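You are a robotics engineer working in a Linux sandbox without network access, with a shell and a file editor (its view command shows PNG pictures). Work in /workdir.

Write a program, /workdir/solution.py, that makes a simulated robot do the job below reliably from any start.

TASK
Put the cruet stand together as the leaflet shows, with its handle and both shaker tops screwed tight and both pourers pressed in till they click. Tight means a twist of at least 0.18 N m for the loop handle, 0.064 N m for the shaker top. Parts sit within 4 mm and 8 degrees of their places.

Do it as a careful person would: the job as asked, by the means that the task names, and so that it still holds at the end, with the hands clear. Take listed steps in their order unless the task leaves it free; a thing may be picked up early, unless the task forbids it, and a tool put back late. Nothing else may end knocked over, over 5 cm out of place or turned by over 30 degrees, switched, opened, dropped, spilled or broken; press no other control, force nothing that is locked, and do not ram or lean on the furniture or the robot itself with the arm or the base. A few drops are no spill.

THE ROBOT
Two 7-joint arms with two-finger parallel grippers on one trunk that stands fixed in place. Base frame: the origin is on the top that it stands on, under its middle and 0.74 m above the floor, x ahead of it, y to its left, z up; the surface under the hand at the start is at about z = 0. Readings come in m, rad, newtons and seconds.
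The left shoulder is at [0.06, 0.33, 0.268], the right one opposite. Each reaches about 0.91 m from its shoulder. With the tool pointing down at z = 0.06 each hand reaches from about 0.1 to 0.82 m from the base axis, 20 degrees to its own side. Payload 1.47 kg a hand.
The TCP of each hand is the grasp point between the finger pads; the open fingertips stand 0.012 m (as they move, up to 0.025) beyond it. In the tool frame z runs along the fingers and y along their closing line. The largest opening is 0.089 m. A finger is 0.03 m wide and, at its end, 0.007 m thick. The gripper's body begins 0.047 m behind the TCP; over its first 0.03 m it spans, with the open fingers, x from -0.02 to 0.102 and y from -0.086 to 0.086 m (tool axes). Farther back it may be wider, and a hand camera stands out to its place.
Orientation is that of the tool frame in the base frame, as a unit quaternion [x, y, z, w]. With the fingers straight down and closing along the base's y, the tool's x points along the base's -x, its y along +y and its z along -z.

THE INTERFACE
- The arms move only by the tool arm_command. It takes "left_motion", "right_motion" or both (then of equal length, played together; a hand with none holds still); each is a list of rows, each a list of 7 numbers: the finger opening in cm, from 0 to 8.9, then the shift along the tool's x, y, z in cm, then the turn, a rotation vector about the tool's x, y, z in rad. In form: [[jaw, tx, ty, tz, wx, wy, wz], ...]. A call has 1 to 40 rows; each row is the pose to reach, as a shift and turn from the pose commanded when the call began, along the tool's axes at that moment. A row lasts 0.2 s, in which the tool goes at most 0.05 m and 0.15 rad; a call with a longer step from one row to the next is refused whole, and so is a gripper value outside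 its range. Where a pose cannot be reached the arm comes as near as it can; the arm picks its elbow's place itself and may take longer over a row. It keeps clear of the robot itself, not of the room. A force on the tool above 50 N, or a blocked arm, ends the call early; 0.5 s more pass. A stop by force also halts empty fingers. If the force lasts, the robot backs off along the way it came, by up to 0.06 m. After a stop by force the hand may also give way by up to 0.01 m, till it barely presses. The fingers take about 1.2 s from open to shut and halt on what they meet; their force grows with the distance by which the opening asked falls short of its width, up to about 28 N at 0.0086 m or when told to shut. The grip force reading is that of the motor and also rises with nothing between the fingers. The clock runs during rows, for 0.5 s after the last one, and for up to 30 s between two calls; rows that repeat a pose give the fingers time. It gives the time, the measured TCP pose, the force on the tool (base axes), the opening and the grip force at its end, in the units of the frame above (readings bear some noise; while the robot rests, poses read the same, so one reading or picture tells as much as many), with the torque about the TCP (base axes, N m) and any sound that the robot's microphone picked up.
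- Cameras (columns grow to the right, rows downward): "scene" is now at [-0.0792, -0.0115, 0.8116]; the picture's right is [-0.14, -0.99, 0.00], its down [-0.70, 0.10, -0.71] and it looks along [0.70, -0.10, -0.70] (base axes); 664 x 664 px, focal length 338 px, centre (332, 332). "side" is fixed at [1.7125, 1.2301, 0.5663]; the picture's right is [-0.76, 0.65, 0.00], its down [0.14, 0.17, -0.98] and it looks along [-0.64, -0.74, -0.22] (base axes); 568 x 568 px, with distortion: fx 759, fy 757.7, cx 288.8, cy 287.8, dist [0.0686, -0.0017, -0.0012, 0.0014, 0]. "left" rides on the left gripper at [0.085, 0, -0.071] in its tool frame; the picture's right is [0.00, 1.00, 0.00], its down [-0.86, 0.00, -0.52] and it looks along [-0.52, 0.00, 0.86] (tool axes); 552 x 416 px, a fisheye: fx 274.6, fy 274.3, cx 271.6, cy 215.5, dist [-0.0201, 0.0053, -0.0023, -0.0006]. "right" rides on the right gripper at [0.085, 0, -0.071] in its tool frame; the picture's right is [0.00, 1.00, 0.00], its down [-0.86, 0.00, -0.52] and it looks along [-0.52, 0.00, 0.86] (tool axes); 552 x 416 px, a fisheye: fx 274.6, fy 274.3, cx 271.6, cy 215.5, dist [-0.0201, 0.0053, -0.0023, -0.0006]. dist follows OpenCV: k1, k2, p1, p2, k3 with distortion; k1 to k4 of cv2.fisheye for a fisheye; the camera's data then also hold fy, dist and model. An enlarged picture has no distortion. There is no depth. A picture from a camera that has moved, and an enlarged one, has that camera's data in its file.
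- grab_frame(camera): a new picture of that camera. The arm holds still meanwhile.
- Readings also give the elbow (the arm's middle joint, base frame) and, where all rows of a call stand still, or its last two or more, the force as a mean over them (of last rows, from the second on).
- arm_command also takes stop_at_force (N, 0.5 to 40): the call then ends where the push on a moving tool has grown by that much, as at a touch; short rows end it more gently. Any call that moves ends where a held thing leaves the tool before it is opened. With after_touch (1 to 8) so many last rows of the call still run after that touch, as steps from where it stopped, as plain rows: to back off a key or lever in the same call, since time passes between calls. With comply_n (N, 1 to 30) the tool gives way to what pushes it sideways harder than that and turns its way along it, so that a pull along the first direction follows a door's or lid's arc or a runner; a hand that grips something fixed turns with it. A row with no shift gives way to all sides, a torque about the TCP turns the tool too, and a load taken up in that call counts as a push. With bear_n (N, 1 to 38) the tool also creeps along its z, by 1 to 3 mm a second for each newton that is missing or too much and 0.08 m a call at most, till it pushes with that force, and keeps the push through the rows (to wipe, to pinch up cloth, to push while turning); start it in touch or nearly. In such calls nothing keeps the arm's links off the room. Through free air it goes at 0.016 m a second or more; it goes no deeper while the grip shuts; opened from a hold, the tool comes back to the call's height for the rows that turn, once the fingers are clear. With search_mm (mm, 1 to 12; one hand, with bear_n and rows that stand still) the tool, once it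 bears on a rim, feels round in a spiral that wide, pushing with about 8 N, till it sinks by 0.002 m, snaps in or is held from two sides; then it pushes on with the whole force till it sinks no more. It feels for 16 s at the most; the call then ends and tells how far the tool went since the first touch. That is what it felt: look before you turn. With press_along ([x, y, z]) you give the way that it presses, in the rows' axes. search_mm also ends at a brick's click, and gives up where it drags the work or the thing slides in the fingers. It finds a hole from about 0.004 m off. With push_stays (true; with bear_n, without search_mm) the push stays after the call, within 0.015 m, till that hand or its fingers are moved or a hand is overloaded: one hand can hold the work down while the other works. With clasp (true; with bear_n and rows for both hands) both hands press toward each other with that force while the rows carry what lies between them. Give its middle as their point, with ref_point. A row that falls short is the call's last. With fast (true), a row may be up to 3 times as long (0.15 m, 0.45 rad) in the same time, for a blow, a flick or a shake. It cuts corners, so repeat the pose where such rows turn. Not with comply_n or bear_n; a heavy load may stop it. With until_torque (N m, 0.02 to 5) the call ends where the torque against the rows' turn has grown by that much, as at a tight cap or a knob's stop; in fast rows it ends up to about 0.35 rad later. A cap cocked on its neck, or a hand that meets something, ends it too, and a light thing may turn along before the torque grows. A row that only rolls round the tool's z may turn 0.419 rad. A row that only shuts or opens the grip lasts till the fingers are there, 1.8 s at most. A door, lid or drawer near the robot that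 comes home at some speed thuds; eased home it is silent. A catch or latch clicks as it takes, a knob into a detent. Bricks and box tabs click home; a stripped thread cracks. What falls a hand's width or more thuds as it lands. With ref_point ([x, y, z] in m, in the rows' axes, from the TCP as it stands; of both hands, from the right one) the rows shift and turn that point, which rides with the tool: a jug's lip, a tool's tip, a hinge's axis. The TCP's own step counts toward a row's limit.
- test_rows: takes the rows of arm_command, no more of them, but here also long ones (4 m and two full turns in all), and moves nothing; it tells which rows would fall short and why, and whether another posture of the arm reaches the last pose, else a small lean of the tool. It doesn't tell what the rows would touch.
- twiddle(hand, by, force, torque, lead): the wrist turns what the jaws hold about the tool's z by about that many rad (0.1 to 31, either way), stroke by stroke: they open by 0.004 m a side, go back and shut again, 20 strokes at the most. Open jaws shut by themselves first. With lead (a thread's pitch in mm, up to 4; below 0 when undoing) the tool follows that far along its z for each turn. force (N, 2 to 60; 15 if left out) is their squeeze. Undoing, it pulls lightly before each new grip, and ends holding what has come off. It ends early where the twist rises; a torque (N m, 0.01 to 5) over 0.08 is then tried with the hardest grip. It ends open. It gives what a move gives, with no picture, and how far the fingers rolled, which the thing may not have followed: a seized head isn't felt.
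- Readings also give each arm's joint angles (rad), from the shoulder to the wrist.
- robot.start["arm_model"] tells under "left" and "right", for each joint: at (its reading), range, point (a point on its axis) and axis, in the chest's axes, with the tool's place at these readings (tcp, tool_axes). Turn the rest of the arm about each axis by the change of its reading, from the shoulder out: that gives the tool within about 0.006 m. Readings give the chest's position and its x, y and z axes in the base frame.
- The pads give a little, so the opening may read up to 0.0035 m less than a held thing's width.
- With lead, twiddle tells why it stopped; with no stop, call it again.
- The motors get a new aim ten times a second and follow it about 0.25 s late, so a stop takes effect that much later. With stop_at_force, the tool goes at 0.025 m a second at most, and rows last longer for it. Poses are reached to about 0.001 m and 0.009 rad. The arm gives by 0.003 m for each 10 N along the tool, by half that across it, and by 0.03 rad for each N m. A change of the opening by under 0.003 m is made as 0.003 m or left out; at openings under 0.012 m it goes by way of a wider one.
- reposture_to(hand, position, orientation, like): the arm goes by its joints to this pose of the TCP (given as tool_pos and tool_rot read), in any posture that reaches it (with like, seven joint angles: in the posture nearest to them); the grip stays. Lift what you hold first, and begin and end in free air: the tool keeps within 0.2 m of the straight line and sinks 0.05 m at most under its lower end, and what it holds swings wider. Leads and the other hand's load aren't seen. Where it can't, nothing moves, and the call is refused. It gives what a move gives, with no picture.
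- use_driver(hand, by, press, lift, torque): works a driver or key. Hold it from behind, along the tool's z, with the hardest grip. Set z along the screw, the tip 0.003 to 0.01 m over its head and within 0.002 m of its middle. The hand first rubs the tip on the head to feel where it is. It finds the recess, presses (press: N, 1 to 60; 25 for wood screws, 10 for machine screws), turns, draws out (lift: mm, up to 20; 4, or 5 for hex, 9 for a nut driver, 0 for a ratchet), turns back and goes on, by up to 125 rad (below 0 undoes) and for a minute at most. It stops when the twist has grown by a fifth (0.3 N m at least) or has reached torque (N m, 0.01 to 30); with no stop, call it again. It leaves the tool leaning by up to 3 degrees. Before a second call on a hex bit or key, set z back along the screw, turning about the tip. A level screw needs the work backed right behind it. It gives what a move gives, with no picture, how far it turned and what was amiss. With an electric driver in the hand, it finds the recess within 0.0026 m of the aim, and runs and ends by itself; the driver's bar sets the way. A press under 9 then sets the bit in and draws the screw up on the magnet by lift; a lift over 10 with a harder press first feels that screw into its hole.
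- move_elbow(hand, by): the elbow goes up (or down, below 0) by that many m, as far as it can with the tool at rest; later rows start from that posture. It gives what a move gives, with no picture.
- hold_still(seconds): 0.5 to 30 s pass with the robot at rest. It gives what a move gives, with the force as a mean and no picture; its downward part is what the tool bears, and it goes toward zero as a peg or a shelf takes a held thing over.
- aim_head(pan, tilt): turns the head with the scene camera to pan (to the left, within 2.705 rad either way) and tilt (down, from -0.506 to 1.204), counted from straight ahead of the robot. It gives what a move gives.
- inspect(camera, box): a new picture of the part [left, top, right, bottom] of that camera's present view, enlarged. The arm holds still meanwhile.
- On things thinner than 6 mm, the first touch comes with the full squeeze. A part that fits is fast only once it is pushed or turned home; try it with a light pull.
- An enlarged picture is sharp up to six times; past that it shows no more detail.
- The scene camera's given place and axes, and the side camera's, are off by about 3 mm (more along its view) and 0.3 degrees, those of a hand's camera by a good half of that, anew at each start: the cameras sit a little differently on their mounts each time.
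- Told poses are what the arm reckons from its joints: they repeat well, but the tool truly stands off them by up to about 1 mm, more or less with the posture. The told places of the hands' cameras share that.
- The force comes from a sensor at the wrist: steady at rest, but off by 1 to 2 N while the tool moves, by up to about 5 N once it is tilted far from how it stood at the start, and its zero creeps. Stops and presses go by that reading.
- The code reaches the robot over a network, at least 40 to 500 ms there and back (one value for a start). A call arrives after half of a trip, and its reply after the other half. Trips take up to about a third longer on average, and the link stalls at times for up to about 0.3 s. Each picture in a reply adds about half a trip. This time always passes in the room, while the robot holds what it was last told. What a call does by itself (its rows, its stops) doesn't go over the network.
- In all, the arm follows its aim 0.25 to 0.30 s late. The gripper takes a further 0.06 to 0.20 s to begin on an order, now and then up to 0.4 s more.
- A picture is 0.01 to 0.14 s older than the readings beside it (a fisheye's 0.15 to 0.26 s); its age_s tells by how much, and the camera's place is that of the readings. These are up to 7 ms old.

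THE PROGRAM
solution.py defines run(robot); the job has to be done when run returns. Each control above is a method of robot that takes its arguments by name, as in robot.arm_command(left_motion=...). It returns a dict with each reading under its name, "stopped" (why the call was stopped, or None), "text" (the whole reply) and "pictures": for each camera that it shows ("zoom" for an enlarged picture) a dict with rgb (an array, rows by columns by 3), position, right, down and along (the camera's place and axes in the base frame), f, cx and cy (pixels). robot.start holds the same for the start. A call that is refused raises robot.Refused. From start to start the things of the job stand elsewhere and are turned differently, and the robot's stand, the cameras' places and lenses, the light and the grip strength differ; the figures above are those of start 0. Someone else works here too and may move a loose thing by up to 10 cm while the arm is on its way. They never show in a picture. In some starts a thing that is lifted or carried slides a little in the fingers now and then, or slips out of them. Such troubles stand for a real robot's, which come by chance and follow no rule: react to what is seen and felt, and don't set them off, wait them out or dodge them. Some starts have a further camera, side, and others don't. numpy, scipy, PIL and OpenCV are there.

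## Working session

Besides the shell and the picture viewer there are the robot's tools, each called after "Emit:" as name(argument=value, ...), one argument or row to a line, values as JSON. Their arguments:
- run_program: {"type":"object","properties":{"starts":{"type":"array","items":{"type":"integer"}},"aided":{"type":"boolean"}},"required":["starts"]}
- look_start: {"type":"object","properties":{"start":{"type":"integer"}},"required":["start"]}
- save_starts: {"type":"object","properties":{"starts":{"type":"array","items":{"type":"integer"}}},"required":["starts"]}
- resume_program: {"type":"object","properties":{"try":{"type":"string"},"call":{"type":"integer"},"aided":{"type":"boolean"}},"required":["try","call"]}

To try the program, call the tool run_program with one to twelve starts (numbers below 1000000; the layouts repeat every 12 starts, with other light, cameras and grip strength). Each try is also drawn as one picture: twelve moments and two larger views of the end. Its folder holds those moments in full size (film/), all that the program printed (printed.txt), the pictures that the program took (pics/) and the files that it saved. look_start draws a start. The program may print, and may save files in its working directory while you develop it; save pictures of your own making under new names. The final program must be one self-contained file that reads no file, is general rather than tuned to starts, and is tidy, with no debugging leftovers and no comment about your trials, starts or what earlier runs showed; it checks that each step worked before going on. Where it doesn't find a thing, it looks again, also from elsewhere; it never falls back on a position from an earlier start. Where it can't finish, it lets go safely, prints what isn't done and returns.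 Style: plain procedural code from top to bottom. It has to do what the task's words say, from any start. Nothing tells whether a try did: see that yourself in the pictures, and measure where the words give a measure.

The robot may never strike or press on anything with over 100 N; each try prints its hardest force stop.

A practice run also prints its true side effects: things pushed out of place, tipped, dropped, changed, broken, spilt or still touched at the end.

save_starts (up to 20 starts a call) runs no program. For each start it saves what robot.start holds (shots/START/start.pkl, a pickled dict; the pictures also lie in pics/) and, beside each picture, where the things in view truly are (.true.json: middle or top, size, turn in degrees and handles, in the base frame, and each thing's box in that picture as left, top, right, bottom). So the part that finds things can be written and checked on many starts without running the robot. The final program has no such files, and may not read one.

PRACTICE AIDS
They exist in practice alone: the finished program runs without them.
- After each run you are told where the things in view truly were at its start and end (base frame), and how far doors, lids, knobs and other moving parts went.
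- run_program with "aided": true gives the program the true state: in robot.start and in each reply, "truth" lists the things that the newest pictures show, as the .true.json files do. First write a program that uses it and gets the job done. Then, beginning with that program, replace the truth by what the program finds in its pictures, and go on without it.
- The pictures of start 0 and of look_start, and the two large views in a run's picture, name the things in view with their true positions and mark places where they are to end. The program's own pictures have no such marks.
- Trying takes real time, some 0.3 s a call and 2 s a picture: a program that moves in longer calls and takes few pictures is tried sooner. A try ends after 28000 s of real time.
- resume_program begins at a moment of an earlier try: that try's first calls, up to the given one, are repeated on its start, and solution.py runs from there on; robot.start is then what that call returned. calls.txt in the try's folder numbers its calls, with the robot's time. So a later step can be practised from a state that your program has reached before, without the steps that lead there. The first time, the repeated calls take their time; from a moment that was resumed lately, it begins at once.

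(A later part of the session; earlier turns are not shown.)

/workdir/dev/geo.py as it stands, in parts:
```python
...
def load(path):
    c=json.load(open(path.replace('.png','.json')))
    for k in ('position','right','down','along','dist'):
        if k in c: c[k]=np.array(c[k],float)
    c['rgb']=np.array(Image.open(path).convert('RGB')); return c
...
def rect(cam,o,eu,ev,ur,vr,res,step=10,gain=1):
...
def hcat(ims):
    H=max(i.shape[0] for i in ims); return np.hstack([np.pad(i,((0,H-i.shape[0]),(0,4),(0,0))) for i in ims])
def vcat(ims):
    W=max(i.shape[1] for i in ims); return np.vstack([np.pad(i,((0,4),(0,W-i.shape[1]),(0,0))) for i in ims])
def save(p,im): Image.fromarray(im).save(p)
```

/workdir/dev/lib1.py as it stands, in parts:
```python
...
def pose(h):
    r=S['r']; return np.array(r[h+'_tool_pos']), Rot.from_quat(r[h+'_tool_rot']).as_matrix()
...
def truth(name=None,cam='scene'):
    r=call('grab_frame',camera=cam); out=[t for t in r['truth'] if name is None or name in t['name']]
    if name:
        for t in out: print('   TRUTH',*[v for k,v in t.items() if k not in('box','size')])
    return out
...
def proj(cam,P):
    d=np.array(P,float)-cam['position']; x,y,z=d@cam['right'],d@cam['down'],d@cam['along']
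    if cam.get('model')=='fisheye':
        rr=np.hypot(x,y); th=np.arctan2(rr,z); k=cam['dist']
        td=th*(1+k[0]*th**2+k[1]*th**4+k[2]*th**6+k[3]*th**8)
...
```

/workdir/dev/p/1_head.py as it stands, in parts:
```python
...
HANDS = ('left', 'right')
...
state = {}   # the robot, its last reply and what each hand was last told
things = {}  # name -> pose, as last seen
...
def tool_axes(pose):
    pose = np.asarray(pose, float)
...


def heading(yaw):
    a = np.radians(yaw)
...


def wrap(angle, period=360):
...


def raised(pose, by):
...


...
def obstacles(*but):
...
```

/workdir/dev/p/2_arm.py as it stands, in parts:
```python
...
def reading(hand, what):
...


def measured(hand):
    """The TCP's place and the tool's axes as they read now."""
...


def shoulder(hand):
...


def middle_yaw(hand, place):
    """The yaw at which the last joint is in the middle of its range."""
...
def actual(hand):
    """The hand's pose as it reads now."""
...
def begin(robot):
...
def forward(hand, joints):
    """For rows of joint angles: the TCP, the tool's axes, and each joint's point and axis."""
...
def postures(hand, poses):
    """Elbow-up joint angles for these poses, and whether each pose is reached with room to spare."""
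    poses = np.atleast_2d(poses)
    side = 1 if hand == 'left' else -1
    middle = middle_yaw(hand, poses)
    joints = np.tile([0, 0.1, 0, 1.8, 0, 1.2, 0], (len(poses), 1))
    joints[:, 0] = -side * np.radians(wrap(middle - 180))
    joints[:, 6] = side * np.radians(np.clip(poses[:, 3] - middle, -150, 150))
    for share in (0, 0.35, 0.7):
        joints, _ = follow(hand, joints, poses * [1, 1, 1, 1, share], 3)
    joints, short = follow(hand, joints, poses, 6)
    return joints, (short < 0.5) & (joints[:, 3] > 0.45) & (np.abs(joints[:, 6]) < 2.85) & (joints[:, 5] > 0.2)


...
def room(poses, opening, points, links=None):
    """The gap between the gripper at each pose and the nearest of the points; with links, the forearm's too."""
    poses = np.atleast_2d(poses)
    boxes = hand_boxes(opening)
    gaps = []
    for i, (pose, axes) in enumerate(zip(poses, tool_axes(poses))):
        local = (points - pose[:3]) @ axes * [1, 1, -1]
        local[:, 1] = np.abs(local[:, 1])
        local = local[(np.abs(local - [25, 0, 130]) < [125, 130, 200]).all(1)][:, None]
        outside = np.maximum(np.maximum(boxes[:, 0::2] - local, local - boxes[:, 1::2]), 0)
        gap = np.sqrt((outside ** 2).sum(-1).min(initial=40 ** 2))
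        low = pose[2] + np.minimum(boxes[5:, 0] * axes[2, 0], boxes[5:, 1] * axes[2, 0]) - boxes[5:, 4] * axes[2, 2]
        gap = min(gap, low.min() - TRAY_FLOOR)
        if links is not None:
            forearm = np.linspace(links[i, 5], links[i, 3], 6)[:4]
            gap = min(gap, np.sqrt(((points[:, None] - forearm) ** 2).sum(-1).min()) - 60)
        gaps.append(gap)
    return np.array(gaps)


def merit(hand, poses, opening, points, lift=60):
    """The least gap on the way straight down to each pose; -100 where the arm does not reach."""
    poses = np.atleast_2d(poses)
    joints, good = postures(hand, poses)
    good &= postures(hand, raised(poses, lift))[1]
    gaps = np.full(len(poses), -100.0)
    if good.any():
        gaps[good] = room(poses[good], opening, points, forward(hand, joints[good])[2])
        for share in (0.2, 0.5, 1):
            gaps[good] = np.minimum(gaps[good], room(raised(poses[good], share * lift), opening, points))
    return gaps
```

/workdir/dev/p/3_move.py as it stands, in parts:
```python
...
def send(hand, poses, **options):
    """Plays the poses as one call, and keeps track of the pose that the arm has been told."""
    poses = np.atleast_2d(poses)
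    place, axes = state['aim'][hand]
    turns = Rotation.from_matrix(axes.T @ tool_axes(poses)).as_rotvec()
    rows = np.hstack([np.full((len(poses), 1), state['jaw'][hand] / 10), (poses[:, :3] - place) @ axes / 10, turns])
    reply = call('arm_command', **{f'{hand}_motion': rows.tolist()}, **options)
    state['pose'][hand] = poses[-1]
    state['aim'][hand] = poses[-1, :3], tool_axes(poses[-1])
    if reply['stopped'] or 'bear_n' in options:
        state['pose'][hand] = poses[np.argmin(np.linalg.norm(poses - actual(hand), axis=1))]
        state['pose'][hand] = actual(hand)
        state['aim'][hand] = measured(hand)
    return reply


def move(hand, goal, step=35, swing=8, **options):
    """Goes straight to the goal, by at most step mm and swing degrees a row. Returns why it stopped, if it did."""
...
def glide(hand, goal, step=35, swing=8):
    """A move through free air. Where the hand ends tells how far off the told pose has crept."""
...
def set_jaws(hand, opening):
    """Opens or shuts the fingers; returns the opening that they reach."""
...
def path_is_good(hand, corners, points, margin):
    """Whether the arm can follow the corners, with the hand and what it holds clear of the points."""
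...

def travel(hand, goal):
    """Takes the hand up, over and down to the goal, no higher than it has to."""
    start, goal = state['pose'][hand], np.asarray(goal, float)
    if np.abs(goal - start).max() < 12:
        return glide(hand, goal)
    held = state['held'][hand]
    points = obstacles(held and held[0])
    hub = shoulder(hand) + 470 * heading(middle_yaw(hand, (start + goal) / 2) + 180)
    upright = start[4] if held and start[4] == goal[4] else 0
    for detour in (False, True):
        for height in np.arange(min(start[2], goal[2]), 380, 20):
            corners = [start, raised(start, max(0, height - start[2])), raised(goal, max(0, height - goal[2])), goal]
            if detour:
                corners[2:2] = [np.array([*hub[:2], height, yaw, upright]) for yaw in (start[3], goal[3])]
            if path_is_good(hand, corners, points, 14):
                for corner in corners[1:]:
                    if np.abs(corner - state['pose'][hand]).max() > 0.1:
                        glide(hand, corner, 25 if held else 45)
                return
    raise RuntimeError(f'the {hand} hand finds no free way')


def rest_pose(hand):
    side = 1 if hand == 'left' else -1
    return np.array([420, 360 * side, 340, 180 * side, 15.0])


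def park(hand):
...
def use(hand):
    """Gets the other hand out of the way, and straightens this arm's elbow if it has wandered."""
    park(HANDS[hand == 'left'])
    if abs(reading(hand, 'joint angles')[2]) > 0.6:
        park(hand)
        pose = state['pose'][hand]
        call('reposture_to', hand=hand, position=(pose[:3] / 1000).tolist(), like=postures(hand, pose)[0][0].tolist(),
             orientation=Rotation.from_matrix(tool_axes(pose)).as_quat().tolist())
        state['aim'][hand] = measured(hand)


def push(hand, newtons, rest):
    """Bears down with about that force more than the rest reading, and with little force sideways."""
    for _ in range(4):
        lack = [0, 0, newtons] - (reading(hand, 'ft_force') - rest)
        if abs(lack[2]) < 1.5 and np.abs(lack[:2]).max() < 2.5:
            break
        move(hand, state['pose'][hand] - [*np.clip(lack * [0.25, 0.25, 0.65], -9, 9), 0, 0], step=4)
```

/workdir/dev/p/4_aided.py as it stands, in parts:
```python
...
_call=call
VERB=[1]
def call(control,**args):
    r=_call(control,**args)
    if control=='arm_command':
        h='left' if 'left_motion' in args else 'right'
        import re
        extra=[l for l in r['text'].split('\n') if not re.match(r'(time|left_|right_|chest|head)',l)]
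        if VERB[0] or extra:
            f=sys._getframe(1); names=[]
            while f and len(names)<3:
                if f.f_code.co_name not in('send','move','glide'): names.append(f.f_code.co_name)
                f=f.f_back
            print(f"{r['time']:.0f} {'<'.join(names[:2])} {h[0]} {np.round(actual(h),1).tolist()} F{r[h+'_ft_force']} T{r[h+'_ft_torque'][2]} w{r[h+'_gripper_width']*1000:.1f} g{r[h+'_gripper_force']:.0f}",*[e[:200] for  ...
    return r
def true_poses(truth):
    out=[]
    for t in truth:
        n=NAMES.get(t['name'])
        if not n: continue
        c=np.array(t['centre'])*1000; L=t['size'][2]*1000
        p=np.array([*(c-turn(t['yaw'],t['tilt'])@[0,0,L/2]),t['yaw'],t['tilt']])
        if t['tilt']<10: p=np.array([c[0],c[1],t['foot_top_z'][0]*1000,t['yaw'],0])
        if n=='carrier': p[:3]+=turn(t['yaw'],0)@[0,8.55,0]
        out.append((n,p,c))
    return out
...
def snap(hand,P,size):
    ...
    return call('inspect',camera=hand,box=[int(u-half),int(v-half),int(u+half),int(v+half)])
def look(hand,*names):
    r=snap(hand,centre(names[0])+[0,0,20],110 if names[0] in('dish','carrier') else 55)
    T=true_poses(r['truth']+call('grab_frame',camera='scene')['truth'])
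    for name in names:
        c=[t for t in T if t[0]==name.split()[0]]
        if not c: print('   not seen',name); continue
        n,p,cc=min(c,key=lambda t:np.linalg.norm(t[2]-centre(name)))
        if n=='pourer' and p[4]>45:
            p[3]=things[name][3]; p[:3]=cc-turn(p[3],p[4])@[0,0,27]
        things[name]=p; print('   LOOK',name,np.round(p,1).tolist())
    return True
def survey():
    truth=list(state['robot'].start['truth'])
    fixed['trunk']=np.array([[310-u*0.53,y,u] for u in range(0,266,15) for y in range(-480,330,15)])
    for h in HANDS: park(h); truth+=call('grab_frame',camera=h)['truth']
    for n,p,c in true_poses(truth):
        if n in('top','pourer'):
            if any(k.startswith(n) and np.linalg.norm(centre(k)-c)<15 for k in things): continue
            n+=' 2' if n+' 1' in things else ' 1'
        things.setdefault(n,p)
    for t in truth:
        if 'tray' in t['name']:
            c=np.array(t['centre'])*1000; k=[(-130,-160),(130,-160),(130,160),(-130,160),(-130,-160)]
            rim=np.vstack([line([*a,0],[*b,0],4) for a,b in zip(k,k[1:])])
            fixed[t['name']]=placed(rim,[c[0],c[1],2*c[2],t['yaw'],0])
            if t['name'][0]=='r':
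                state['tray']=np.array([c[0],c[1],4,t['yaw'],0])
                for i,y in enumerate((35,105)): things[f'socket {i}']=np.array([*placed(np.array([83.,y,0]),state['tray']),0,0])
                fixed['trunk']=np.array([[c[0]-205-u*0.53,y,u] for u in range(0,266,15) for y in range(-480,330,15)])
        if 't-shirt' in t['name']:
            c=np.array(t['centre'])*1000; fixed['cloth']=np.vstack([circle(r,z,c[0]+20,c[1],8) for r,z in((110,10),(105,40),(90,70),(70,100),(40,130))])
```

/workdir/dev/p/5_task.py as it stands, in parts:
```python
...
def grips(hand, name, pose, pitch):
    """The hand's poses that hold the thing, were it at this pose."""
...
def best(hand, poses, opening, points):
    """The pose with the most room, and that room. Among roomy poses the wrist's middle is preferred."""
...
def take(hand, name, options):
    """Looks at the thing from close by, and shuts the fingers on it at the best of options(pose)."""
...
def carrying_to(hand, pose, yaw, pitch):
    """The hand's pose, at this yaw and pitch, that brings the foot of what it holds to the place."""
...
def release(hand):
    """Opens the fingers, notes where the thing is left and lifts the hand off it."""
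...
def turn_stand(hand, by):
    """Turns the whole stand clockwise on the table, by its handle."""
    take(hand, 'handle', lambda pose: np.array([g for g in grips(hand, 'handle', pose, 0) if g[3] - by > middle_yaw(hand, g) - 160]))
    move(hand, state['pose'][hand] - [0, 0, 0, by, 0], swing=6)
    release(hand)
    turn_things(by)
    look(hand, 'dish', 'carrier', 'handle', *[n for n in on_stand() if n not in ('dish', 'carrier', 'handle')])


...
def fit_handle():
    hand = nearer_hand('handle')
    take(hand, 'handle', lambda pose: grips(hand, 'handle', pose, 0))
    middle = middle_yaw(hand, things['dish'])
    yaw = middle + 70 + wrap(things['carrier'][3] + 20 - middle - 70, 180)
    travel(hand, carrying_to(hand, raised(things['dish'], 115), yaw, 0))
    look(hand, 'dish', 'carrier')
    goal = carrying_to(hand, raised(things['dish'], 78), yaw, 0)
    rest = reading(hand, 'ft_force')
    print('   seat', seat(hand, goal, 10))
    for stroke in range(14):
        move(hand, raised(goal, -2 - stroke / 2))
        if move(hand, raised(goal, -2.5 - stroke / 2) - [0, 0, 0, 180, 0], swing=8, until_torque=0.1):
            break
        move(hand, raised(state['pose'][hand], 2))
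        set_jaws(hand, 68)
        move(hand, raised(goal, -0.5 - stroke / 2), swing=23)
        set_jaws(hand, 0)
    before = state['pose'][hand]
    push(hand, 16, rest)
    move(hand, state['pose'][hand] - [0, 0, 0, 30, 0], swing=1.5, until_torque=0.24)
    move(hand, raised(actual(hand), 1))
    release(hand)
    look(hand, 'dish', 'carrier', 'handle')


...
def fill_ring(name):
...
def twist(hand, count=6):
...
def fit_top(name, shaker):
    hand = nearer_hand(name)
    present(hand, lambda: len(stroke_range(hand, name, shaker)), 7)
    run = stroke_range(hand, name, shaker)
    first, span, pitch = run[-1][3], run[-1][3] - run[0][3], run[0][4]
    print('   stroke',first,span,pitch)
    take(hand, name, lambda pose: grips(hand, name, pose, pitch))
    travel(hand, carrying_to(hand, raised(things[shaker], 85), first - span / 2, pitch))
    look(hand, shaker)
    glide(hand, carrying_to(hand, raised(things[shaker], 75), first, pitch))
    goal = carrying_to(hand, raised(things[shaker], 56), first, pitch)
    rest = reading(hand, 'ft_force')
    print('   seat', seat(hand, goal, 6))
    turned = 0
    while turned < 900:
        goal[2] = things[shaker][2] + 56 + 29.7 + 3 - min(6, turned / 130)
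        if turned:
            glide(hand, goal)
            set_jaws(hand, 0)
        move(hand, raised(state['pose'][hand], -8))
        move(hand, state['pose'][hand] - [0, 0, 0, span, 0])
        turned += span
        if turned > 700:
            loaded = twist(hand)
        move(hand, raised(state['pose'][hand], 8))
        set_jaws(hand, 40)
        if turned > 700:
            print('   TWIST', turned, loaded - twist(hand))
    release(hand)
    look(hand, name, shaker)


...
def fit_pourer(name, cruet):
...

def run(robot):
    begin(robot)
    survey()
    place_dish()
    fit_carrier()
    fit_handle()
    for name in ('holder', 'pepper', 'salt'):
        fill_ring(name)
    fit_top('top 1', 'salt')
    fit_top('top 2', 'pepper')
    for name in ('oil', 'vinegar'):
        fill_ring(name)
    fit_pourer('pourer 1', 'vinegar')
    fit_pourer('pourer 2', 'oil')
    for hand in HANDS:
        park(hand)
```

```bash
cd /workdir; python3 - <<'E'
import re
p='dev/p/2_arm.py'; s=open(p).read()
s=s[:s.index('def merit(')]+'''def merit(hand, poses, opening, points, lift=110):
    """The least gap on the way straight down to each pose; -100 where the arm does not reach."""
    poses = np.atleast_2d(poses)
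    joints, good = postures(hand, poses)
    good &= postures(hand, raised(poses, min(lift, 70)))[1]
    gaps = np.full(len(poses), -100.0)
    if good.any():
        gaps[good] = room(poses[good], opening, points, forward(hand, joints[good])[2])
    for height in np.arange(lift, 0, -14):
        good &= gaps > 0
        gaps[good] = np.minimum(gaps[good], room(raised(poses[good], height), opening, points))
    return gaps
'''
s=s.replace("(np.abs(joints[:, 6]) < 2.85)","(np.abs(joints[:, 6]) < 2.7)")
s=s.replace('''    for i, (pose, axes) in enumerate(zip(poses, tool_axes(poses))):
        local = (points - pose[:3]) @ axes * [1, 1, -1]''','''    for i, pose in enumerate(poses):
        axes = tool_axes(pose)
        local = (points - pose[:3]) @ axes * [1, 1, -1]''')
open(p,'w').write(s)
p='dev/p/3_move.py'; s=open(p).read()
s=s.replace('''        state['pose'][hand] = poses[np.argmin(np.linalg.norm(poses - actual(hand), axis=1))]
        state['pose'][hand] = actual(hand)
''','''        state['pose'][hand] = poses[len(poses) // 2]
        state['pose'][hand] = actual(hand)
''')
a=s.index('def travel('); b=s.index('def rest_pose')
s=s[:a]+'''def travel(hand, goal):
    """Takes the hand up, over and down to the goal, no higher than it has to; at worst high up and close in."""
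    start, goal = state['pose'][hand], np.asarray(goal, float)
    if np.abs(goal - start).max() < 12:
        return glide(hand, goal)
    held = state['held'][hand]
    points = obstacles(held and held[0])
    hub = shoulder(hand) + 470 * heading(middle_yaw(hand, (start + goal) / 2) + 180)
    upright = start[4] if held and start[4] == goal[4] else 0
    heights = np.arange(min(start[2], goal[2]), 380, 20)
    for detour, height in [(d, h) for d in (False, True) for h in heights] + [(True, 330)]:
        corners = [start, raised(start, max(0, height - start[2])), raised(goal, max(0, height - goal[2])), goal]
        if detour:
            corners[2:2] = [np.array([*hub[:2], height, yaw, upright]) for yaw in (start[3], goal[3])]
        if path_is_good(hand, corners, points, 14):
            break
    else:
        print('   NO GOOD PATH',start.round(),goal.round(),reading(hand,'joint angles'))
    for corner in corners[1:]:
        if np.abs(corner - state['pose'][hand]).max() > 0.1:
            glide(hand, corner, 25 if held else 45)


'''+s[b:]
a=s.index('def push(')
s=s[:a]+'''def push(hand, force, rest):
    """Presses till the force on the tool reads about that much more than at rest."""
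    for _ in range(5):
        lack = force - (reading(hand, 'ft_force') - rest)
        if abs(lack[2]) < 1.2 and np.abs(lack[:2]).max() < 2:
            break
        move(hand, state['pose'][hand] - [*np.clip(lack * [0.25, 0.25, 0.65], -9, 9), 0, 0], step=4)
'''
open(p,'w').write(s)

p='dev/p/4_aided.py'; s=open(p).read()
s=s.replace('''def call(control,**args):
    r=_call(control,**args)
    if control=='arm_command':''','''def call(control,**args):
    r=_call(control,**args)
    if control=='arm_command':''')
s=s.replace("re.match(r'(time|left_|right_|chest|head)',l)","re.match(r'(time|left|right|chest|head)',l)")
s=s.replace("{np.round(actual(h),1).tolist()}","{np.round(wrapyaw(actual(h)),1).tolist()}")
s+='''
def wrapyaw(p): p[3]=wrap(p[3]); return p
def resume_survey():
    survey_from(list(call('grab_frame',camera='scene')['truth'])+call('grab_frame',camera='left')['truth']+call('grab_frame',camera='right')['truth'])
'''
s=s.replace('''    for h in HANDS: park(h); truth+=call('grab_frame',camera=h)['truth']
''','''    for h in HANDS:
        park(h); r=call('grab_frame',camera=h); truth+=r['truth']; keep(r['pictures'][h],h,'survey',r['truth'])
        for y in (480,270,60):
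            r=snap(h,np.array([530,y*(1 if h=='left' else -1),20.]),190); keep(r['pictures']['zoom'],h,'survey',r['truth'])
    survey_from(truth)
def survey_from(truth):
''')
s=s.replace('''    T=true_poses(r['truth']+call('grab_frame',camera='scene')['truth'])
''','''    truth=r['truth']+call('grab_frame',camera='scene')['truth']
    keep(r['pictures']['zoom'],hand,names,truth)
    T=true_poses(truth)
    if state['held'][hand]:
        name,place,axes=state['held'][hand]; tcp,tool=measured(hand); foot=tcp+tool@place; ax=(tool@axes)[:,2]
        c=[t for t in T if t[0]==name.split()[0]]
        if c:
            n,p,cc=min(c,key=lambda t:np.linalg.norm(t[1][:3]-foot)); L=np.linalg.norm(cc-p[:3])
            if n=='carrier': print('   INHAND',name,np.round(p[:3]-foot,1).tolist(),'tilt',p[4])
            else: print('   INHAND',name,np.round(cc-(foot+ax*L),1).tolist(),'tilt',p[4],round(np.degrees(np.arccos(min(1,ax[2])))))
''')
s=s.replace("def look(hand,*names):",'''KEPT=[]
def keep(pic,hand,names,truth):
    import pickle
    KEPT.append(dict(pic={k:(cv2.imencode('.png',v)[1] if k=='rgb' else v) for k,v in pic.items()},hand=hand,names=names,truth=truth,things={k:v.copy() for k,v in things.items()},held=state['held'][hand],tool=measured(hand),width=reading(hand,'gripper_width')*1000,time=state['reply']['time']))
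    pickle.dump(KEPT[-1],open(f'k{len(KEPT):03d}.pkl','wb'))
def look(hand,*names):''')
s=s.replace("if t['tilt']<10: p=np.array([c[0],c[1],t['foot_top_z'][0]*1000,t['yaw'],0])","if t['tilt']<10: p=np.array([c[0],c[1],t['foot_top_z'][0]*1000,t['yaw'],t['tilt']*1e-3])")
open(p,'w').write(s)

p='dev/p/5_task.py'; s=open(p).read()
s=s[:s.index('def run(')]
open(p,'w').write(s)
open('dev/p/6_run.py','w').write('''def run(robot):
    begin(robot)
    resume_survey()
    print({k:np.round(v).tolist() for k,v in things.items()})
    hand='left'; name=min(('top 1','top 2'),key=lambda n:-things[n][2]); other='top 2' if name=='top 1' else 'top 1'
    goal=state['pose'][hand].copy(); goal[3:]=80,30
    inward=(things['dish']-things['salt'])[:2]; inward/=np.linalg.norm(inward)
    for down,side in((12,0),(15,0),(12,4),(12,7),(15,5),(15,-5),(18,0)):
        glide(hand,goal)
        base=twist(hand,3); rest=reading(hand,'ft_force')
        set_jaws(hand,0)
        VERB[0]=0
        push(hand,[*(-inward*side),down],rest)
        T=[];F=[]
        for k in range(4):
            move(hand,state['pose'][hand]-[0,0,0,12,0],swing=6); T.append(reading(hand,'ft_torque')[2]); F.append(reading(hand,'ft_force')-rest)
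        print('EXP',down,side,'base',round(base,3),np.round(T,2).tolist(),np.round(np.mean(T)-base,3),np.round(F,1).tolist(),actual(hand).round(1))
        move(hand,raised(actual(hand),-1))
        VERB[0]=1
        set_jaws(hand,40)
    glide(hand,goal)
    glide(hand,raised(goal,60))
    look(hand,'salt',name,'dish','carrier','handle')
    fit_top(other,'pepper')
    for name in ('oil', 'vinegar'):
        fill_ring(name)
    fit_pourer('pourer 1', 'vinegar')
    fit_pourer('pourer 2', 'oil')
    for hand in HANDS:
        park(hand)
''')
p='dev/p/5_task.py'; s=open(p).read()
s=s.replace('''    move(hand, state['pose'][hand] - [0, 0, 0, by, 0], swing=6)
    release(hand)''','''    move(hand, raised(state['pose'][hand], 2))
    move(hand, state['pose'][hand] - [0, 0, 0, by, 0], swing=6)
    move(hand, raised(state['pose'][hand], -2))
    release(hand)''')
s=s.replace('''        turned += span
        if turned > 700:
            loaded = twist(hand)
        move(hand, raised(state['pose'][hand], 8))
        set_jaws(hand, 40)
        if turned > 700:
            print('   TWIST', turned, loaded - twist(hand))
    release(hand)''','''        turned += span
        move(hand, raised(state['pose'][hand], 8))
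        set_jaws(hand, 40)
    glide(hand, [*goal[:3], entry, pitch])
    release(hand)''')
s=s.replace('''    take(hand, name, lambda pose: grips(hand, name, pose, pitch))
    travel(hand, carrying_to(hand, raised(things[shaker], 85), first - span / 2, pitch))''','''    entry = best(hand, np.array(run), 44, obstacles(name, shaker))[0][3]
    take(hand, name, lambda pose: grips(hand, name, pose, pitch))
    travel(hand, carrying_to(hand, raised(things[shaker], 85), entry, pitch))''')
open(p,'w').write(s)
E
cat > dev/build.sh <<'E'
cd /workdir; cat dev/p/1_head.py dev/p/2_arm.py dev/p/3_move.py dev/p/4_aided.py dev/p/5_task.py dev/p/6_run.py > solution.py; python3 -m py_compile solution.py
E
sh dev/build.sh
```

```text
(no output)
```

Emit:
resume_program(
  try="020_start4",
  call=280,
  aided=true,
)

```text
start 4: the program crashed; ended at 958 s after 256 calls; force stops 0; side effects: none; picture: runs/021_start4/film.png
truly, at the start (base frame, m): cruet stand dish middle [0.627, -0.084, 0.044], turned -78.0 degrees; ring carrier middle [0.467, -0.416, 0.038], turned 93.0 degrees; oil cruet middle [0.619, -0.353, 0.059], turned 93.0 degrees; vinegar cruet middle [0.447, 0.105, 0.059], turned 90.0 degrees; salt shaker middle [0.547, 0.105, 0.035], turned 90.0 degrees; pepper shaker middle [0.623, -0.433, 0.035], turned 93.0 degrees; toothpick holder middle [0.637, 0.1, 0.038], turned 90.0 degrees; loop handle middle [0.566, -0.511, 0.052], turned 93.0 degrees; pourer middle [0.485, 0.283, 0.016], turned -39.0 degrees; pourer middle [0.657, 0.176, 0.016], turned 58.0 degrees; shaker top middle [0.591, 0.345, 0.009], turned -152.0 degrees; shaker top middle [0.556, 0.157, 0.013], turned -49.0 degrees; cruet leaflet middle [0.219, -0.264, 0.133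], turned 91.0 degrees; right cruet tray middle [0.547, 0.175, 0.008], turned 90.0 degrees
truly, at the end (base frame, m): cruet stand dish middle [0.502, -0.071, 0.044], turned -134.0 degrees; ring carrier middle [0.507, -0.065, 0.04], turned 136.0 degrees; oil cruet middle [0.508, -0.116, 0.061], turned -179.0 degrees; vinegar cruet middle [0.455, -0.068, 0.061], turned -49.0 degrees; salt shaker middle [0.554, -0.084, 0.037], turned -159.0 degrees; pepper shaker middle [0.485, -0.019, 0.037], turned 28.0 degrees; toothpick holder middle [0.538, -0.034, 0.04], turned -103.0 degrees; loop handle middle [0.502, -0.071, 0.122], turned 141.0 degrees; pourer middle [0.484, 0.281, 0.016], turned -122.0 degrees; pourer middle [0.659, 0.175, 0.016], turned -31.0 degrees; shaker top middle [0.554, -0.084, 0.065], turned 129.0 degrees; shaker top middle [0.485, -0.019, 0.065], turned 88.0 degrees; cruet leaflet middle [0.219, -0.264, 0.133], turned 91.0 degrees; right cruet tray middle [0.547, 0.175, 0.008], turned 90.0 degrees; left cruet tray middle [0.522, -0.433, 0.01], turned 93.0 degrees
l [508.0, -116.0, 6.0, -179.0, 0.0]
   present [[5, 0]]
928 travel<park r [419.6, -360.4, 339.6, -179.8, 15.1] F[-0.8, 0.6, -0.5] T-0.01 w33.9 g0
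   take vinegar [447.0, 105.0, 127.0, 150.0, 0.0] 40.0
931 travel<take l [446.2, 104.2, 186.9, 149.7, 0.1] F[0.5, -0.5, -0.2] T0.01 w34.4 g0
   LOOK vinegar [447.0, 105.0, 4.0, 90.0, 0.0]
933 take<fill_ring l [446.8, 104.7, 172.2, 149.7, 0.1] F[0.5, -0.4, 0.1] T0.02 w34.4 g0
936 take<fill_ring l [446.7, 104.4, 126.8, 149.7, 0.1] F[0.3, -0.2, 0.1] T0.02 w34.4 g0
937 set_jaws<take l [446.8, 104.6, 127.1, 149.9, 0.1] F[0.5, -0.7, 0.3] T0.02 w20.7 g28
940 travel<fill_ring l [446.8, 104.3, 307.6, 149.9, 0.1] F[0.6, -0.4, -1.5] T0.01 w20.7 g28
945 travel<fill_ring l [455.8, -66.8, 306.8, 10.0, 0.1] F[0.5, -0.6, -1.4] T0.01 w20.7 g28
947 travel<fill_ring l [455.0, -65.7, 184.1, 10.1, 0.1] F[0.4, -0.2, -1.3] T0.0 w20.7 g27
   INHAND vinegar [-0.1, -1.0, 0.0] tilt 0.001 0
   LOOK dish [502.0, -71.0, 0.0, -134.0, 0.0]
   LOOK carrier [501.1, -71.2, 6.0, 136.0, 0.0]
949 seat<fill_ring l [455.5, -66.3, 166.4, 10.1, 0.1] F[0.6, -0.6, -1.8] T0.01 w20.7 g28
953 seat<fill_ring l [455.5, -67.2, 128.9, 10.1, 0.2] F[0.7, -0.4, -1.5] T0.02 w20.7 g28 stopped in row 15 (left hand): the force on the tool changed by as much as was asked; the commanded pose now lies on the row's line, as far along as the tool got
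   seat -0.1999322512858157
955 set_jaws<release l [455.5, -67.3, 129.0, 10.1, 0.2] F[0.3, -0.5, -0.1] T0.01 w34.4 g0
957 release<fill_ring l [455.0, -67.2, 188.7, 10.1, 0.1] F[0.5, -0.3, -0.1] T0.01 w34.4 g0
   LOOK vinegar [455.0, -68.0, 6.0, -49.0, 0.0]
   take pourer 1 [489.0, 289.0, 30.0, 238.0, 0.0] 0.0
Traceback (most recent call last):
  File "solution.py", line 825, in run
    fit_pourer('pourer 1', 'vinegar')
    ~~~~~~~~~~^^^^^^^^^^^^^^^^^^^^^^^
  File "solution.py", line 775, in fit_pourer
    relay(hand, name)
    ~~~~~^^^^^^^^^^^^
  File "solution.py", line 758, in relay
    take(hand, name, lambda pose: np.array([pourer_grip(hand, pose, 0, flip) for flip in (0, 180)]))
    ~~~~^^^^^^^^^^^^^^^^^^^^^^^^^^^^^^^^^^^^^^^^^^^^^^^^^^^^^^^^^^^^^^^^^^^^^^^^^^^^^^^^^^^^^^^^^^^^
  File "solution.py", line 520, in take
    raise RuntimeError(f'no way to take the {name}')
RuntimeError: no way to take the pourer 1
```

```bash
cd /workdir; cat > dev/log.sh <<'E'
sed -e 's/stopped in row [0-9]* ([a-z]* hand): the force on the tool changed.*/TOUCH/' -e 's/; the commanded pose.*//' "$@"
E
sh dev/log.sh runs/021_start4/printed.txt | grep -v "travel<\|set_jaws<run\| run<" | head -64 | cut -c1-250
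```

```text
{'dish': [500.0, -71.0, 0.0, -81.0, 0.0], 'carrier': [500.0, -71.0, 6.0, -171.0, 0.0], 'oil': [619.0, -354.0, 4.0, 93.0, 0.0], 'vinegar': [447.0, 105.0, 4.0, 90.0, 0.0], 'salt': [541.0, -37.0, 6.0, -149.0, 0.0], 'pepper': [450.0, -51.0, 6.0, -56.0, 0
EXP 12 0 base 0.013 [0.05, 0.08, 0.07, 0.07] 0.054 [[-1.2, 0.9, 11.0], [-0.3, 0.3, 11.1], [-0.3, 0.6, 11.8], [-0.5, -0.4, 11.3]] [541.6 -36.4  88.   32.   29.8]
EXP 15 0 base 0.03 [0.08, 0.08, 0.07, 0.08] 0.048 [[-0.1, -0.4, 13.9], [-0.2, -0.3, 13.7], [-0.4, 0.1, 14.2], [0.0, 0.2, 14.9]] [542.  -36.6  87.5  32.3  30. ]
EXP 12 4 base 0.023 [0.05, 0.07, 0.09, 0.06] 0.044 [[3.7, 1.8, 10.4], [4.2, -0.7, 10.1], [4.8, -0.6, 10.4], [5.6, -1.1, 10.5]] [542.6 -36.5  87.5  32.3  29.6]
EXP 12 7 base 0.02 [0.03, 0.1, 0.1, 0.11] 0.065 [[4.9, 2.0, 11.6], [4.7, 3.2, 11.7], [6.1, 2.3, 9.9], [7.9, -0.4, 9.4]] [542.2 -36.6  87.4  32.6  29.5]
EXP 15 5 base 0.017 [0.08, 0.08, 0.07, 0.08] 0.061 [[4.3, 1.9, 13.3], [4.6, 1.9, 13.0], [5.4, -0.2, 13.2], [6.4, -1.0, 13.5]] [542.4 -36.7  86.8  32.7  29.7]
EXP 15 -5 base 0.007 [0.04, 0.04, 0.07, 0.08] 0.051 [[-3.5, 0.3, 15.0], [-1.9, 0.4, 14.3], [-0.3, -2.6, 12.5], [-1.1, -1.8, 12.7]] [543.7 -34.9  86.3  32.   30.2]
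EXP 18 0 base 0.01 [0.06, 0.05, 0.07, 0.05] 0.047 [[0.0, 0.1, 16.5], [0.1, 0.1, 16.4], [0.4, -0.4, 16.5], [0.6, -1.4, 17.0]] [541.8 -36.9  85.5  32.5  30. ]
   LOOK salt [541.0, -38.0, 6.0, -106.0, 0.0]
   LOOK top 1 [541.0, -38.0, 56.0, -178.0, 0.0]
   LOOK dish [500.0, -71.0, 0.0, -81.0, 0.0]
   LOOK carrier [500.3, -71.4, 6.0, -171.0, 0.0]
   LOOK handle [500.0, -71.0, 74.0, -158.0, 0.0]
   present [[5, 0], [4, -20], [6, -40], [7, -60]]
   take handle [500.0, -71.0, 150.0, 202.0, 0.0] 40.0
   LOOK handle [500.0, -71.0, 74.0, -158.0, 0.0]
709 take<turn_stand l [500.9, -71.3, 196.0, -157.7, -0.1] F[0.6, -0.2, 0.0] T0.0 w40.3 g0
712 take<turn_stand l [500.6, -70.4, 150.6, -157.7, -0.1] F[0.1, -0.2, -0.2] T0.01 w40.3 g0
714 set_jaws<take l [500.5, -70.5, 150.6, -157.7, -0.1] F[0.3, -0.5, 0.0] T0.09 w8.1 g29
715 turn_stand<present l [500.5, -70.5, 150.6, -157.7, -0.1] F[1.4, -1.6, -4.5] T0.09 w8.1 g28
718 turn_stand<present l [500.9, -70.6, 150.7, 142.0, 0.1] F[2.1, 0.1, -6.0] T-0.03 w8.1 g28
720 turn_stand<present l [500.9, -70.6, 150.6, 142.1, -0.0] F[0.4, 1.2, -0.2] T0.01 w8.1 g28
721 set_jaws<release l [500.9, -70.6, 150.6, 142.1, -0.0] F[0.1, -0.2, 0.2] T0.0 w39.5 g0
723 release<turn_stand l [501.4, -70.6, 211.8, 142.1, 0.1] F[0.7, -0.1, 0.1] T0.01 w39.5 g0
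   LOOK dish [500.0, -71.0, 0.0, -133.0, 0.0]
   LOOK carrier [500.2, -71.3, 6.0, 137.0, 0.0]
   LOOK handle [500.0, -71.0, 74.0, 142.0, 0.0]
   LOOK salt [552.0, -82.0, 6.0, -158.0, 0.0]
   LOOK pepper [485.0, -19.0, 6.0, -109.0, 0.0]
   LOOK holder [536.0, -33.0, 6.0, -102.0, 0.0]
   LOOK top 1 [552.0, -82.0, 56.0, 130.0, 0.0]
   stroke 110.0 80.0 30.0
   take top 2 [556.0, 157.0, 34.0, 110.0, 30.0] 31.7
   LOOK top 2 [556.0, 157.0, 4.0, -49.0, 0.0]
734 take<fit_top l [556.4, 157.2, 78.9, 110.2, 30.2] F[0.0, 0.5, 0.2] T-0.01 w43.7 g0
737 take<fit_top l [557.2, 157.7, 34.3, 110.4, 29.8] F[0.1, 0.6, -0.2] T-0.01 w43.7 g0
739 set_jaws<take l [557.1, 157.8, 34.4, 110.4, 29.8] F[-0.3, 0.9, 0.1] T-0.01 w31.6 g28
   INHAND top 2 [1.7, 0.9, 0.2] tilt 0.0 0
   LOOK pepper [485.0, -19.0, 6.0, -109.0, 0.0]
745 fit_top<run l [486.1, -17.7, 111.2, 109.9, 30.1] F[0.0, 0.5, -0.7] T-0.01 w31.6 g28
746 seat<fit_top l [486.8, -17.8, 104.2, 110.0, 30.1] F[-0.1, 0.3, -0.6] T0.01 w31.6 g28
748 seat<fit_top l [485.8, -18.6, 92.6, 109.8, 29.8] F[-0.5, 0.1, 0.3] T0.0 w31.6 g28 TOUCH
   seat 0.20453917757083673
750 fit_top<run l [486.2, -19.2, 92.4, 109.8, 30.2] F[-5.9, 2.5, 13.4] T0.01 w31.6 g28
753 fit_top<run l [485.9, -19.2, 91.5, 29.8, 29.9] F[-4.2, 3.3, 13.9] T0.03 w31.6 g28
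754 fit_top<run l [485.8, -18.5, 92.1, 29.9, 29.9] F[0.3, 0.1, -0.9] T0.02 w31.6 g28
755 set_jaws<fit_top l [485.8, -18.6, 92.3, 29.9, 29.9] F[0.6, -0.1, 0.2] T-0.01 w39.5 g0
758 fit_top<run l [485.8, -18.0, 94.2, 109.9, 30.2] F[-0.1, 0.3, -0.3] T0.0 w39.5 g0
760 set_jaws<fit_top l [485.9, -18.1, 94.3, 109.9, 30.2] F[-0.2, 0.4, 0.0] T-0.03 w31.1 g28
762 fit_top<run l [486.3, -18.8, 94.3, 109.9, 30.1] F[-6.0, 2.9, 13.8] T-0.01 w31.1 g28
765 fit_top<run l [486.7, -18.8, 93.5, 30.1, 30.3] F[-3.7, 3.2, 13.5] T0.0 w31.1 g28
766 fit_top<run l [485.8, -17.7, 93.8, 30.2, 30.2] F[0.3, 0.2, 0.0] T0.02 w31.1 g28
767 set_jaws<fit_top l [485.7, -17.8, 93.8, 30.3, 29.8] F[0.6, 0.2, 0.2] T0.01 w40.3 g0
770 fit_top<run l [485.8, -17.5, 93.4, 110.0, 30.0] F[0.1, 0.5, -0.5] T-0.01 w40.3 g0
772 set_jaws<fit_top l [485.6, -17.7, 93.4, 109.9, 30.0] F[-1.0, -0.1, -0.1] T0.0 w31.9 g28
773 fit_top<run l [486.8, -19.0, 93.5, 109.8, 30.3] F[-5.1, 2.0, 12.8] T-0.01 w31.9 g28
776 fit_top<run l [487.1, -18.6, 92.4, 30.0, 30.1] F[-4.4, 2.9, 13.2] T0.04 w31.9 g28
778 fit_top<run l [486.0, -18.4, 92.7, 30.0, 30.1] F[0.6, 0.1, 0.1] T0.0 w31.9 g28
779 set_jaws<fit_top l [486.0, -18.7, 93.0, 30.1, 30.1] F[0.5, 0.3, 0.2] T0.02 w40.0 g0
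782 fit_top<run l [485.8, -18.2, 92.7, 110.1, 30.2] F[0.1, 0.3, -0.3] T-0.01 w40.0 g0
784 set_jaws<fit_top l [485.9, -18.2, 92.8, 110.1, 30.2] F[-0.3, 0.4, -0.1] T0.01 w31.6 g28
785 fit_top<run l [487.2, -19.5, 92.8, 109.9, 30.4] F[-3.2, 2.0, 11.8] T-0.02 w31.6 g28
788 fit_top<run l [487.1, -19.1, 91.8, 30.1, 30.2] F[-3.5, 1.9, 13.0] T0.03 w31.6 g27
789 fit_top<run l [485.7, -17.8, 92.1, 30.3, 30.1] F[0.5, -0.6, 0.4] T0.0 w31.6 g28
```

```bash
cd /workdir; cat > /tmp/pv.py <<'E'
import pickle,sys,glob,numpy as np,cv2
sys.path.insert(0,'dev'); from geo import *
ims=[]
for s in range(12):
    T=pickle.load(open(f'runs/019_start{s}/truth.pkl','rb'))
    P=[]
    for tt in T:
        for t in tt:
            if t['name']=='pourer' and not any(np.linalg.norm(np.array(t['centre'])-p['centre'])<0.015 for p in P): P.append(t)
    cams=[load(f) for f in sorted(glob.glob(f'runs/019_start{s}/pics/*_zoom.png'))]
    for p in P:
        c=np.array(p['centre']); 
        cam=min(cams,key=lambda k:np.abs(proj(k,c)-276).max()+1e4*((c-k['position'])@k['along']<0))
        im=rect(cam,c,[0,-1,0],[1,0,0],(-60,60),(-60,60),0.45,step=1000,gain=1.6)
        cv2.putText(im,f"{s} {np.round(c*1000).astype(int).tolist()} t{p['tilt']}",(2,260),0,0.45,(255,255,0)); ims.append(im)
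print(len(ims),P[0])
save('/tmp/m.png',vcat([hcat(ims[i:i+6]) for i in range(0,len(ims),6)]))
E
python3 /tmp/pv.py
```

```text
24 {'name': 'pourer', 'centre': [0.514, 0.468, 0.014], 'size': [0.024, 0.024, 0.054], 'yaw': 93.0, 'tilt': 81, 'foot_top_z': [-0.004, 0.032]}
```

View /tmp/m.png

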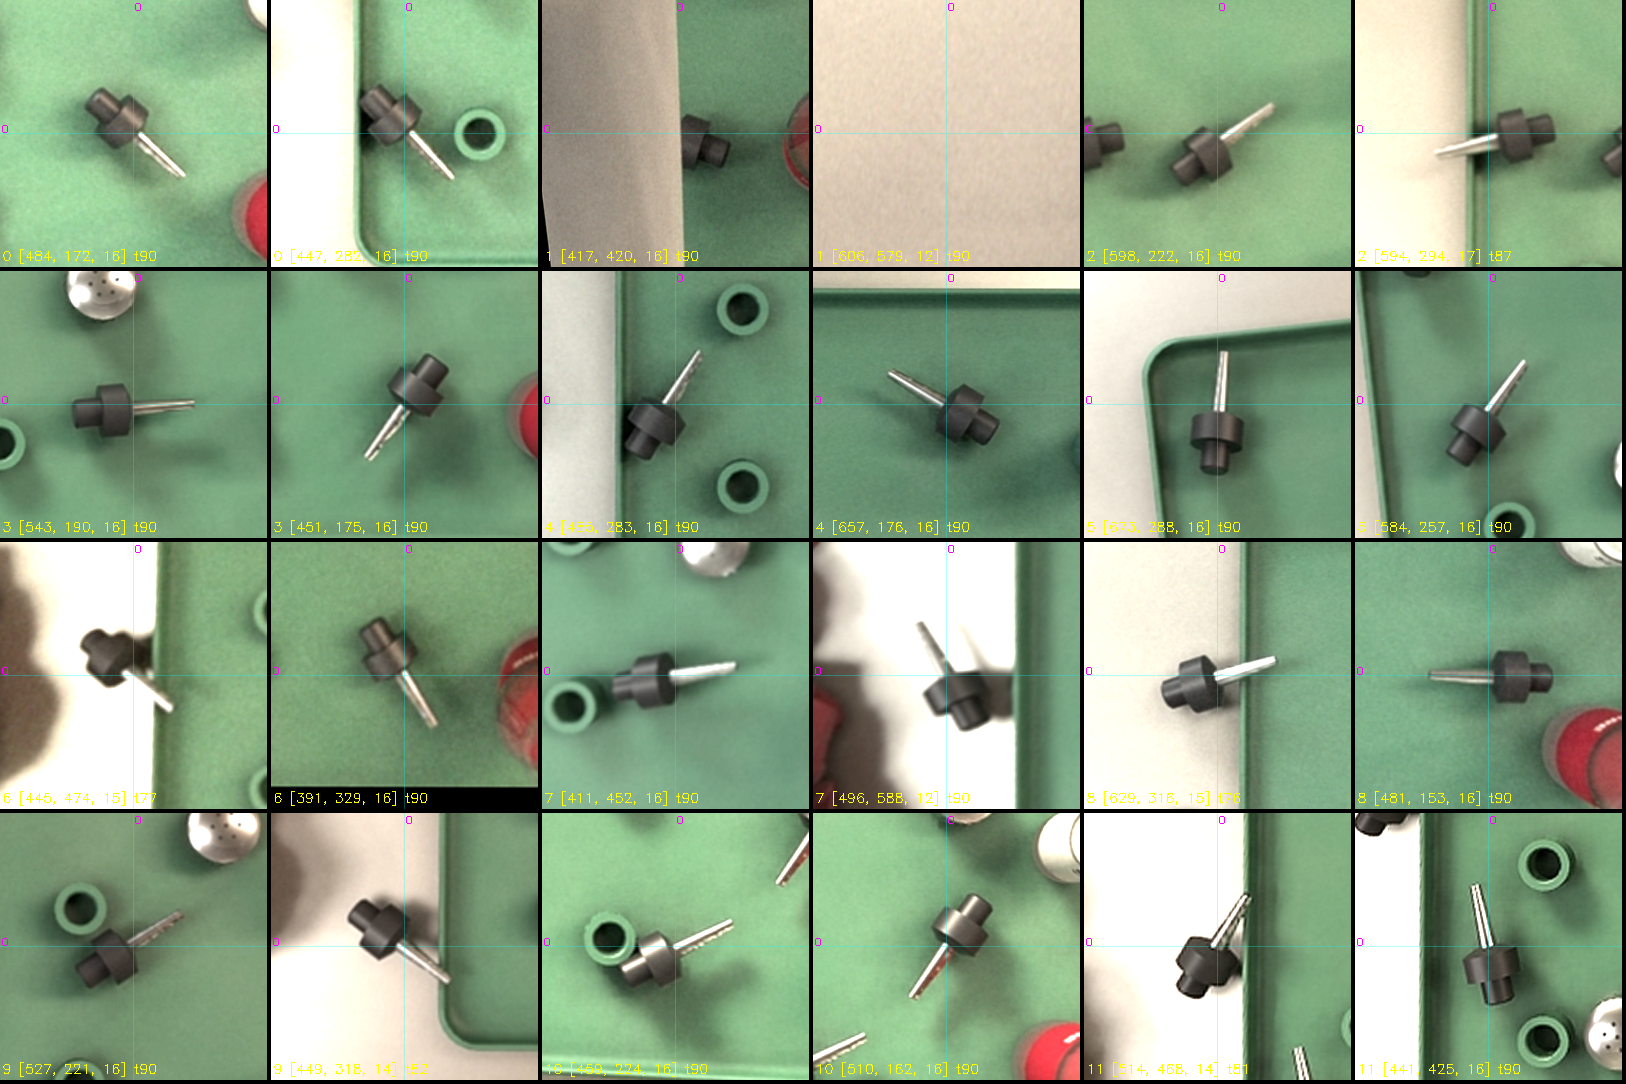

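```bash
cd /workdir; cat > dev/p/6_run.py <<'E'
def run(robot):
    begin(robot)
    resume_survey()
    hand='left'; name=min(('top 1','top 2'),key=lambda n:-things[n][2])
    goal=state['pose'][hand].copy(); goal[3:]=90,30
    VERB[0]=0
    def sweep(tag,n=10,by=5):
        T=[];F=[]
        for k in range(n):
            send(hand,[state['pose'][hand]-[0,0,0,by,0]]); T.append(reading(hand,'ft_torque')[2]); F.append(reading(hand,'ft_force')-rest)
        print(tag,np.round(T,2).tolist(),'mean',np.round(np.mean(T[n//3:]),3),np.round(np.mean(F,0),1).tolist(),actual(hand).round(1),'w',reading(hand,'gripper_width')*1000,'g',reading(hand,'gripper_force'))
    def yaws():
        T=true_poses(call('grab_frame',camera='scene')['truth']); print('     ',[(n,p[:4].round().tolist()) for n,p,c in T if n in('salt','top','dish') and p[1]<50])
    glide(hand,goal); rest=reading(hand,'ft_force')
    sweep('free')
    for down in (6,12,16):
        glide(hand,goal); set_jaws(hand,0); push(hand,[0,0,down],rest); sweep(f'still {down}',6,0); sweep(f'grip {down}')
        print('   relax',[call('hold_still',seconds=0.5)['left_ft_torque'][2] for _ in range(4)])
        move(hand,raised(actual(hand),-1)); set_jaws(hand,40)
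    yaws()
    for w,down in((22,20),(22,32),(26,32),(17,32)):
        glide(hand,goal); glide(hand,raised(goal,25)); set_jaws(hand,w)
        move(hand,goal,step=3,stop_at_force=4); print('touch',w,actual(hand).round(1))
        push(hand,[0,0,down],rest); sweep(f'still {down}',6,0); sweep(f'dome {w} {down}')
        print('   relax',[call('hold_still',seconds=0.5)['left_ft_torque'][2] for _ in range(4)])
        move(hand,raised(actual(hand),15)); set_jaws(hand,40); yaws()
E
sh dev/build.sh
```

```text
(no output)
```

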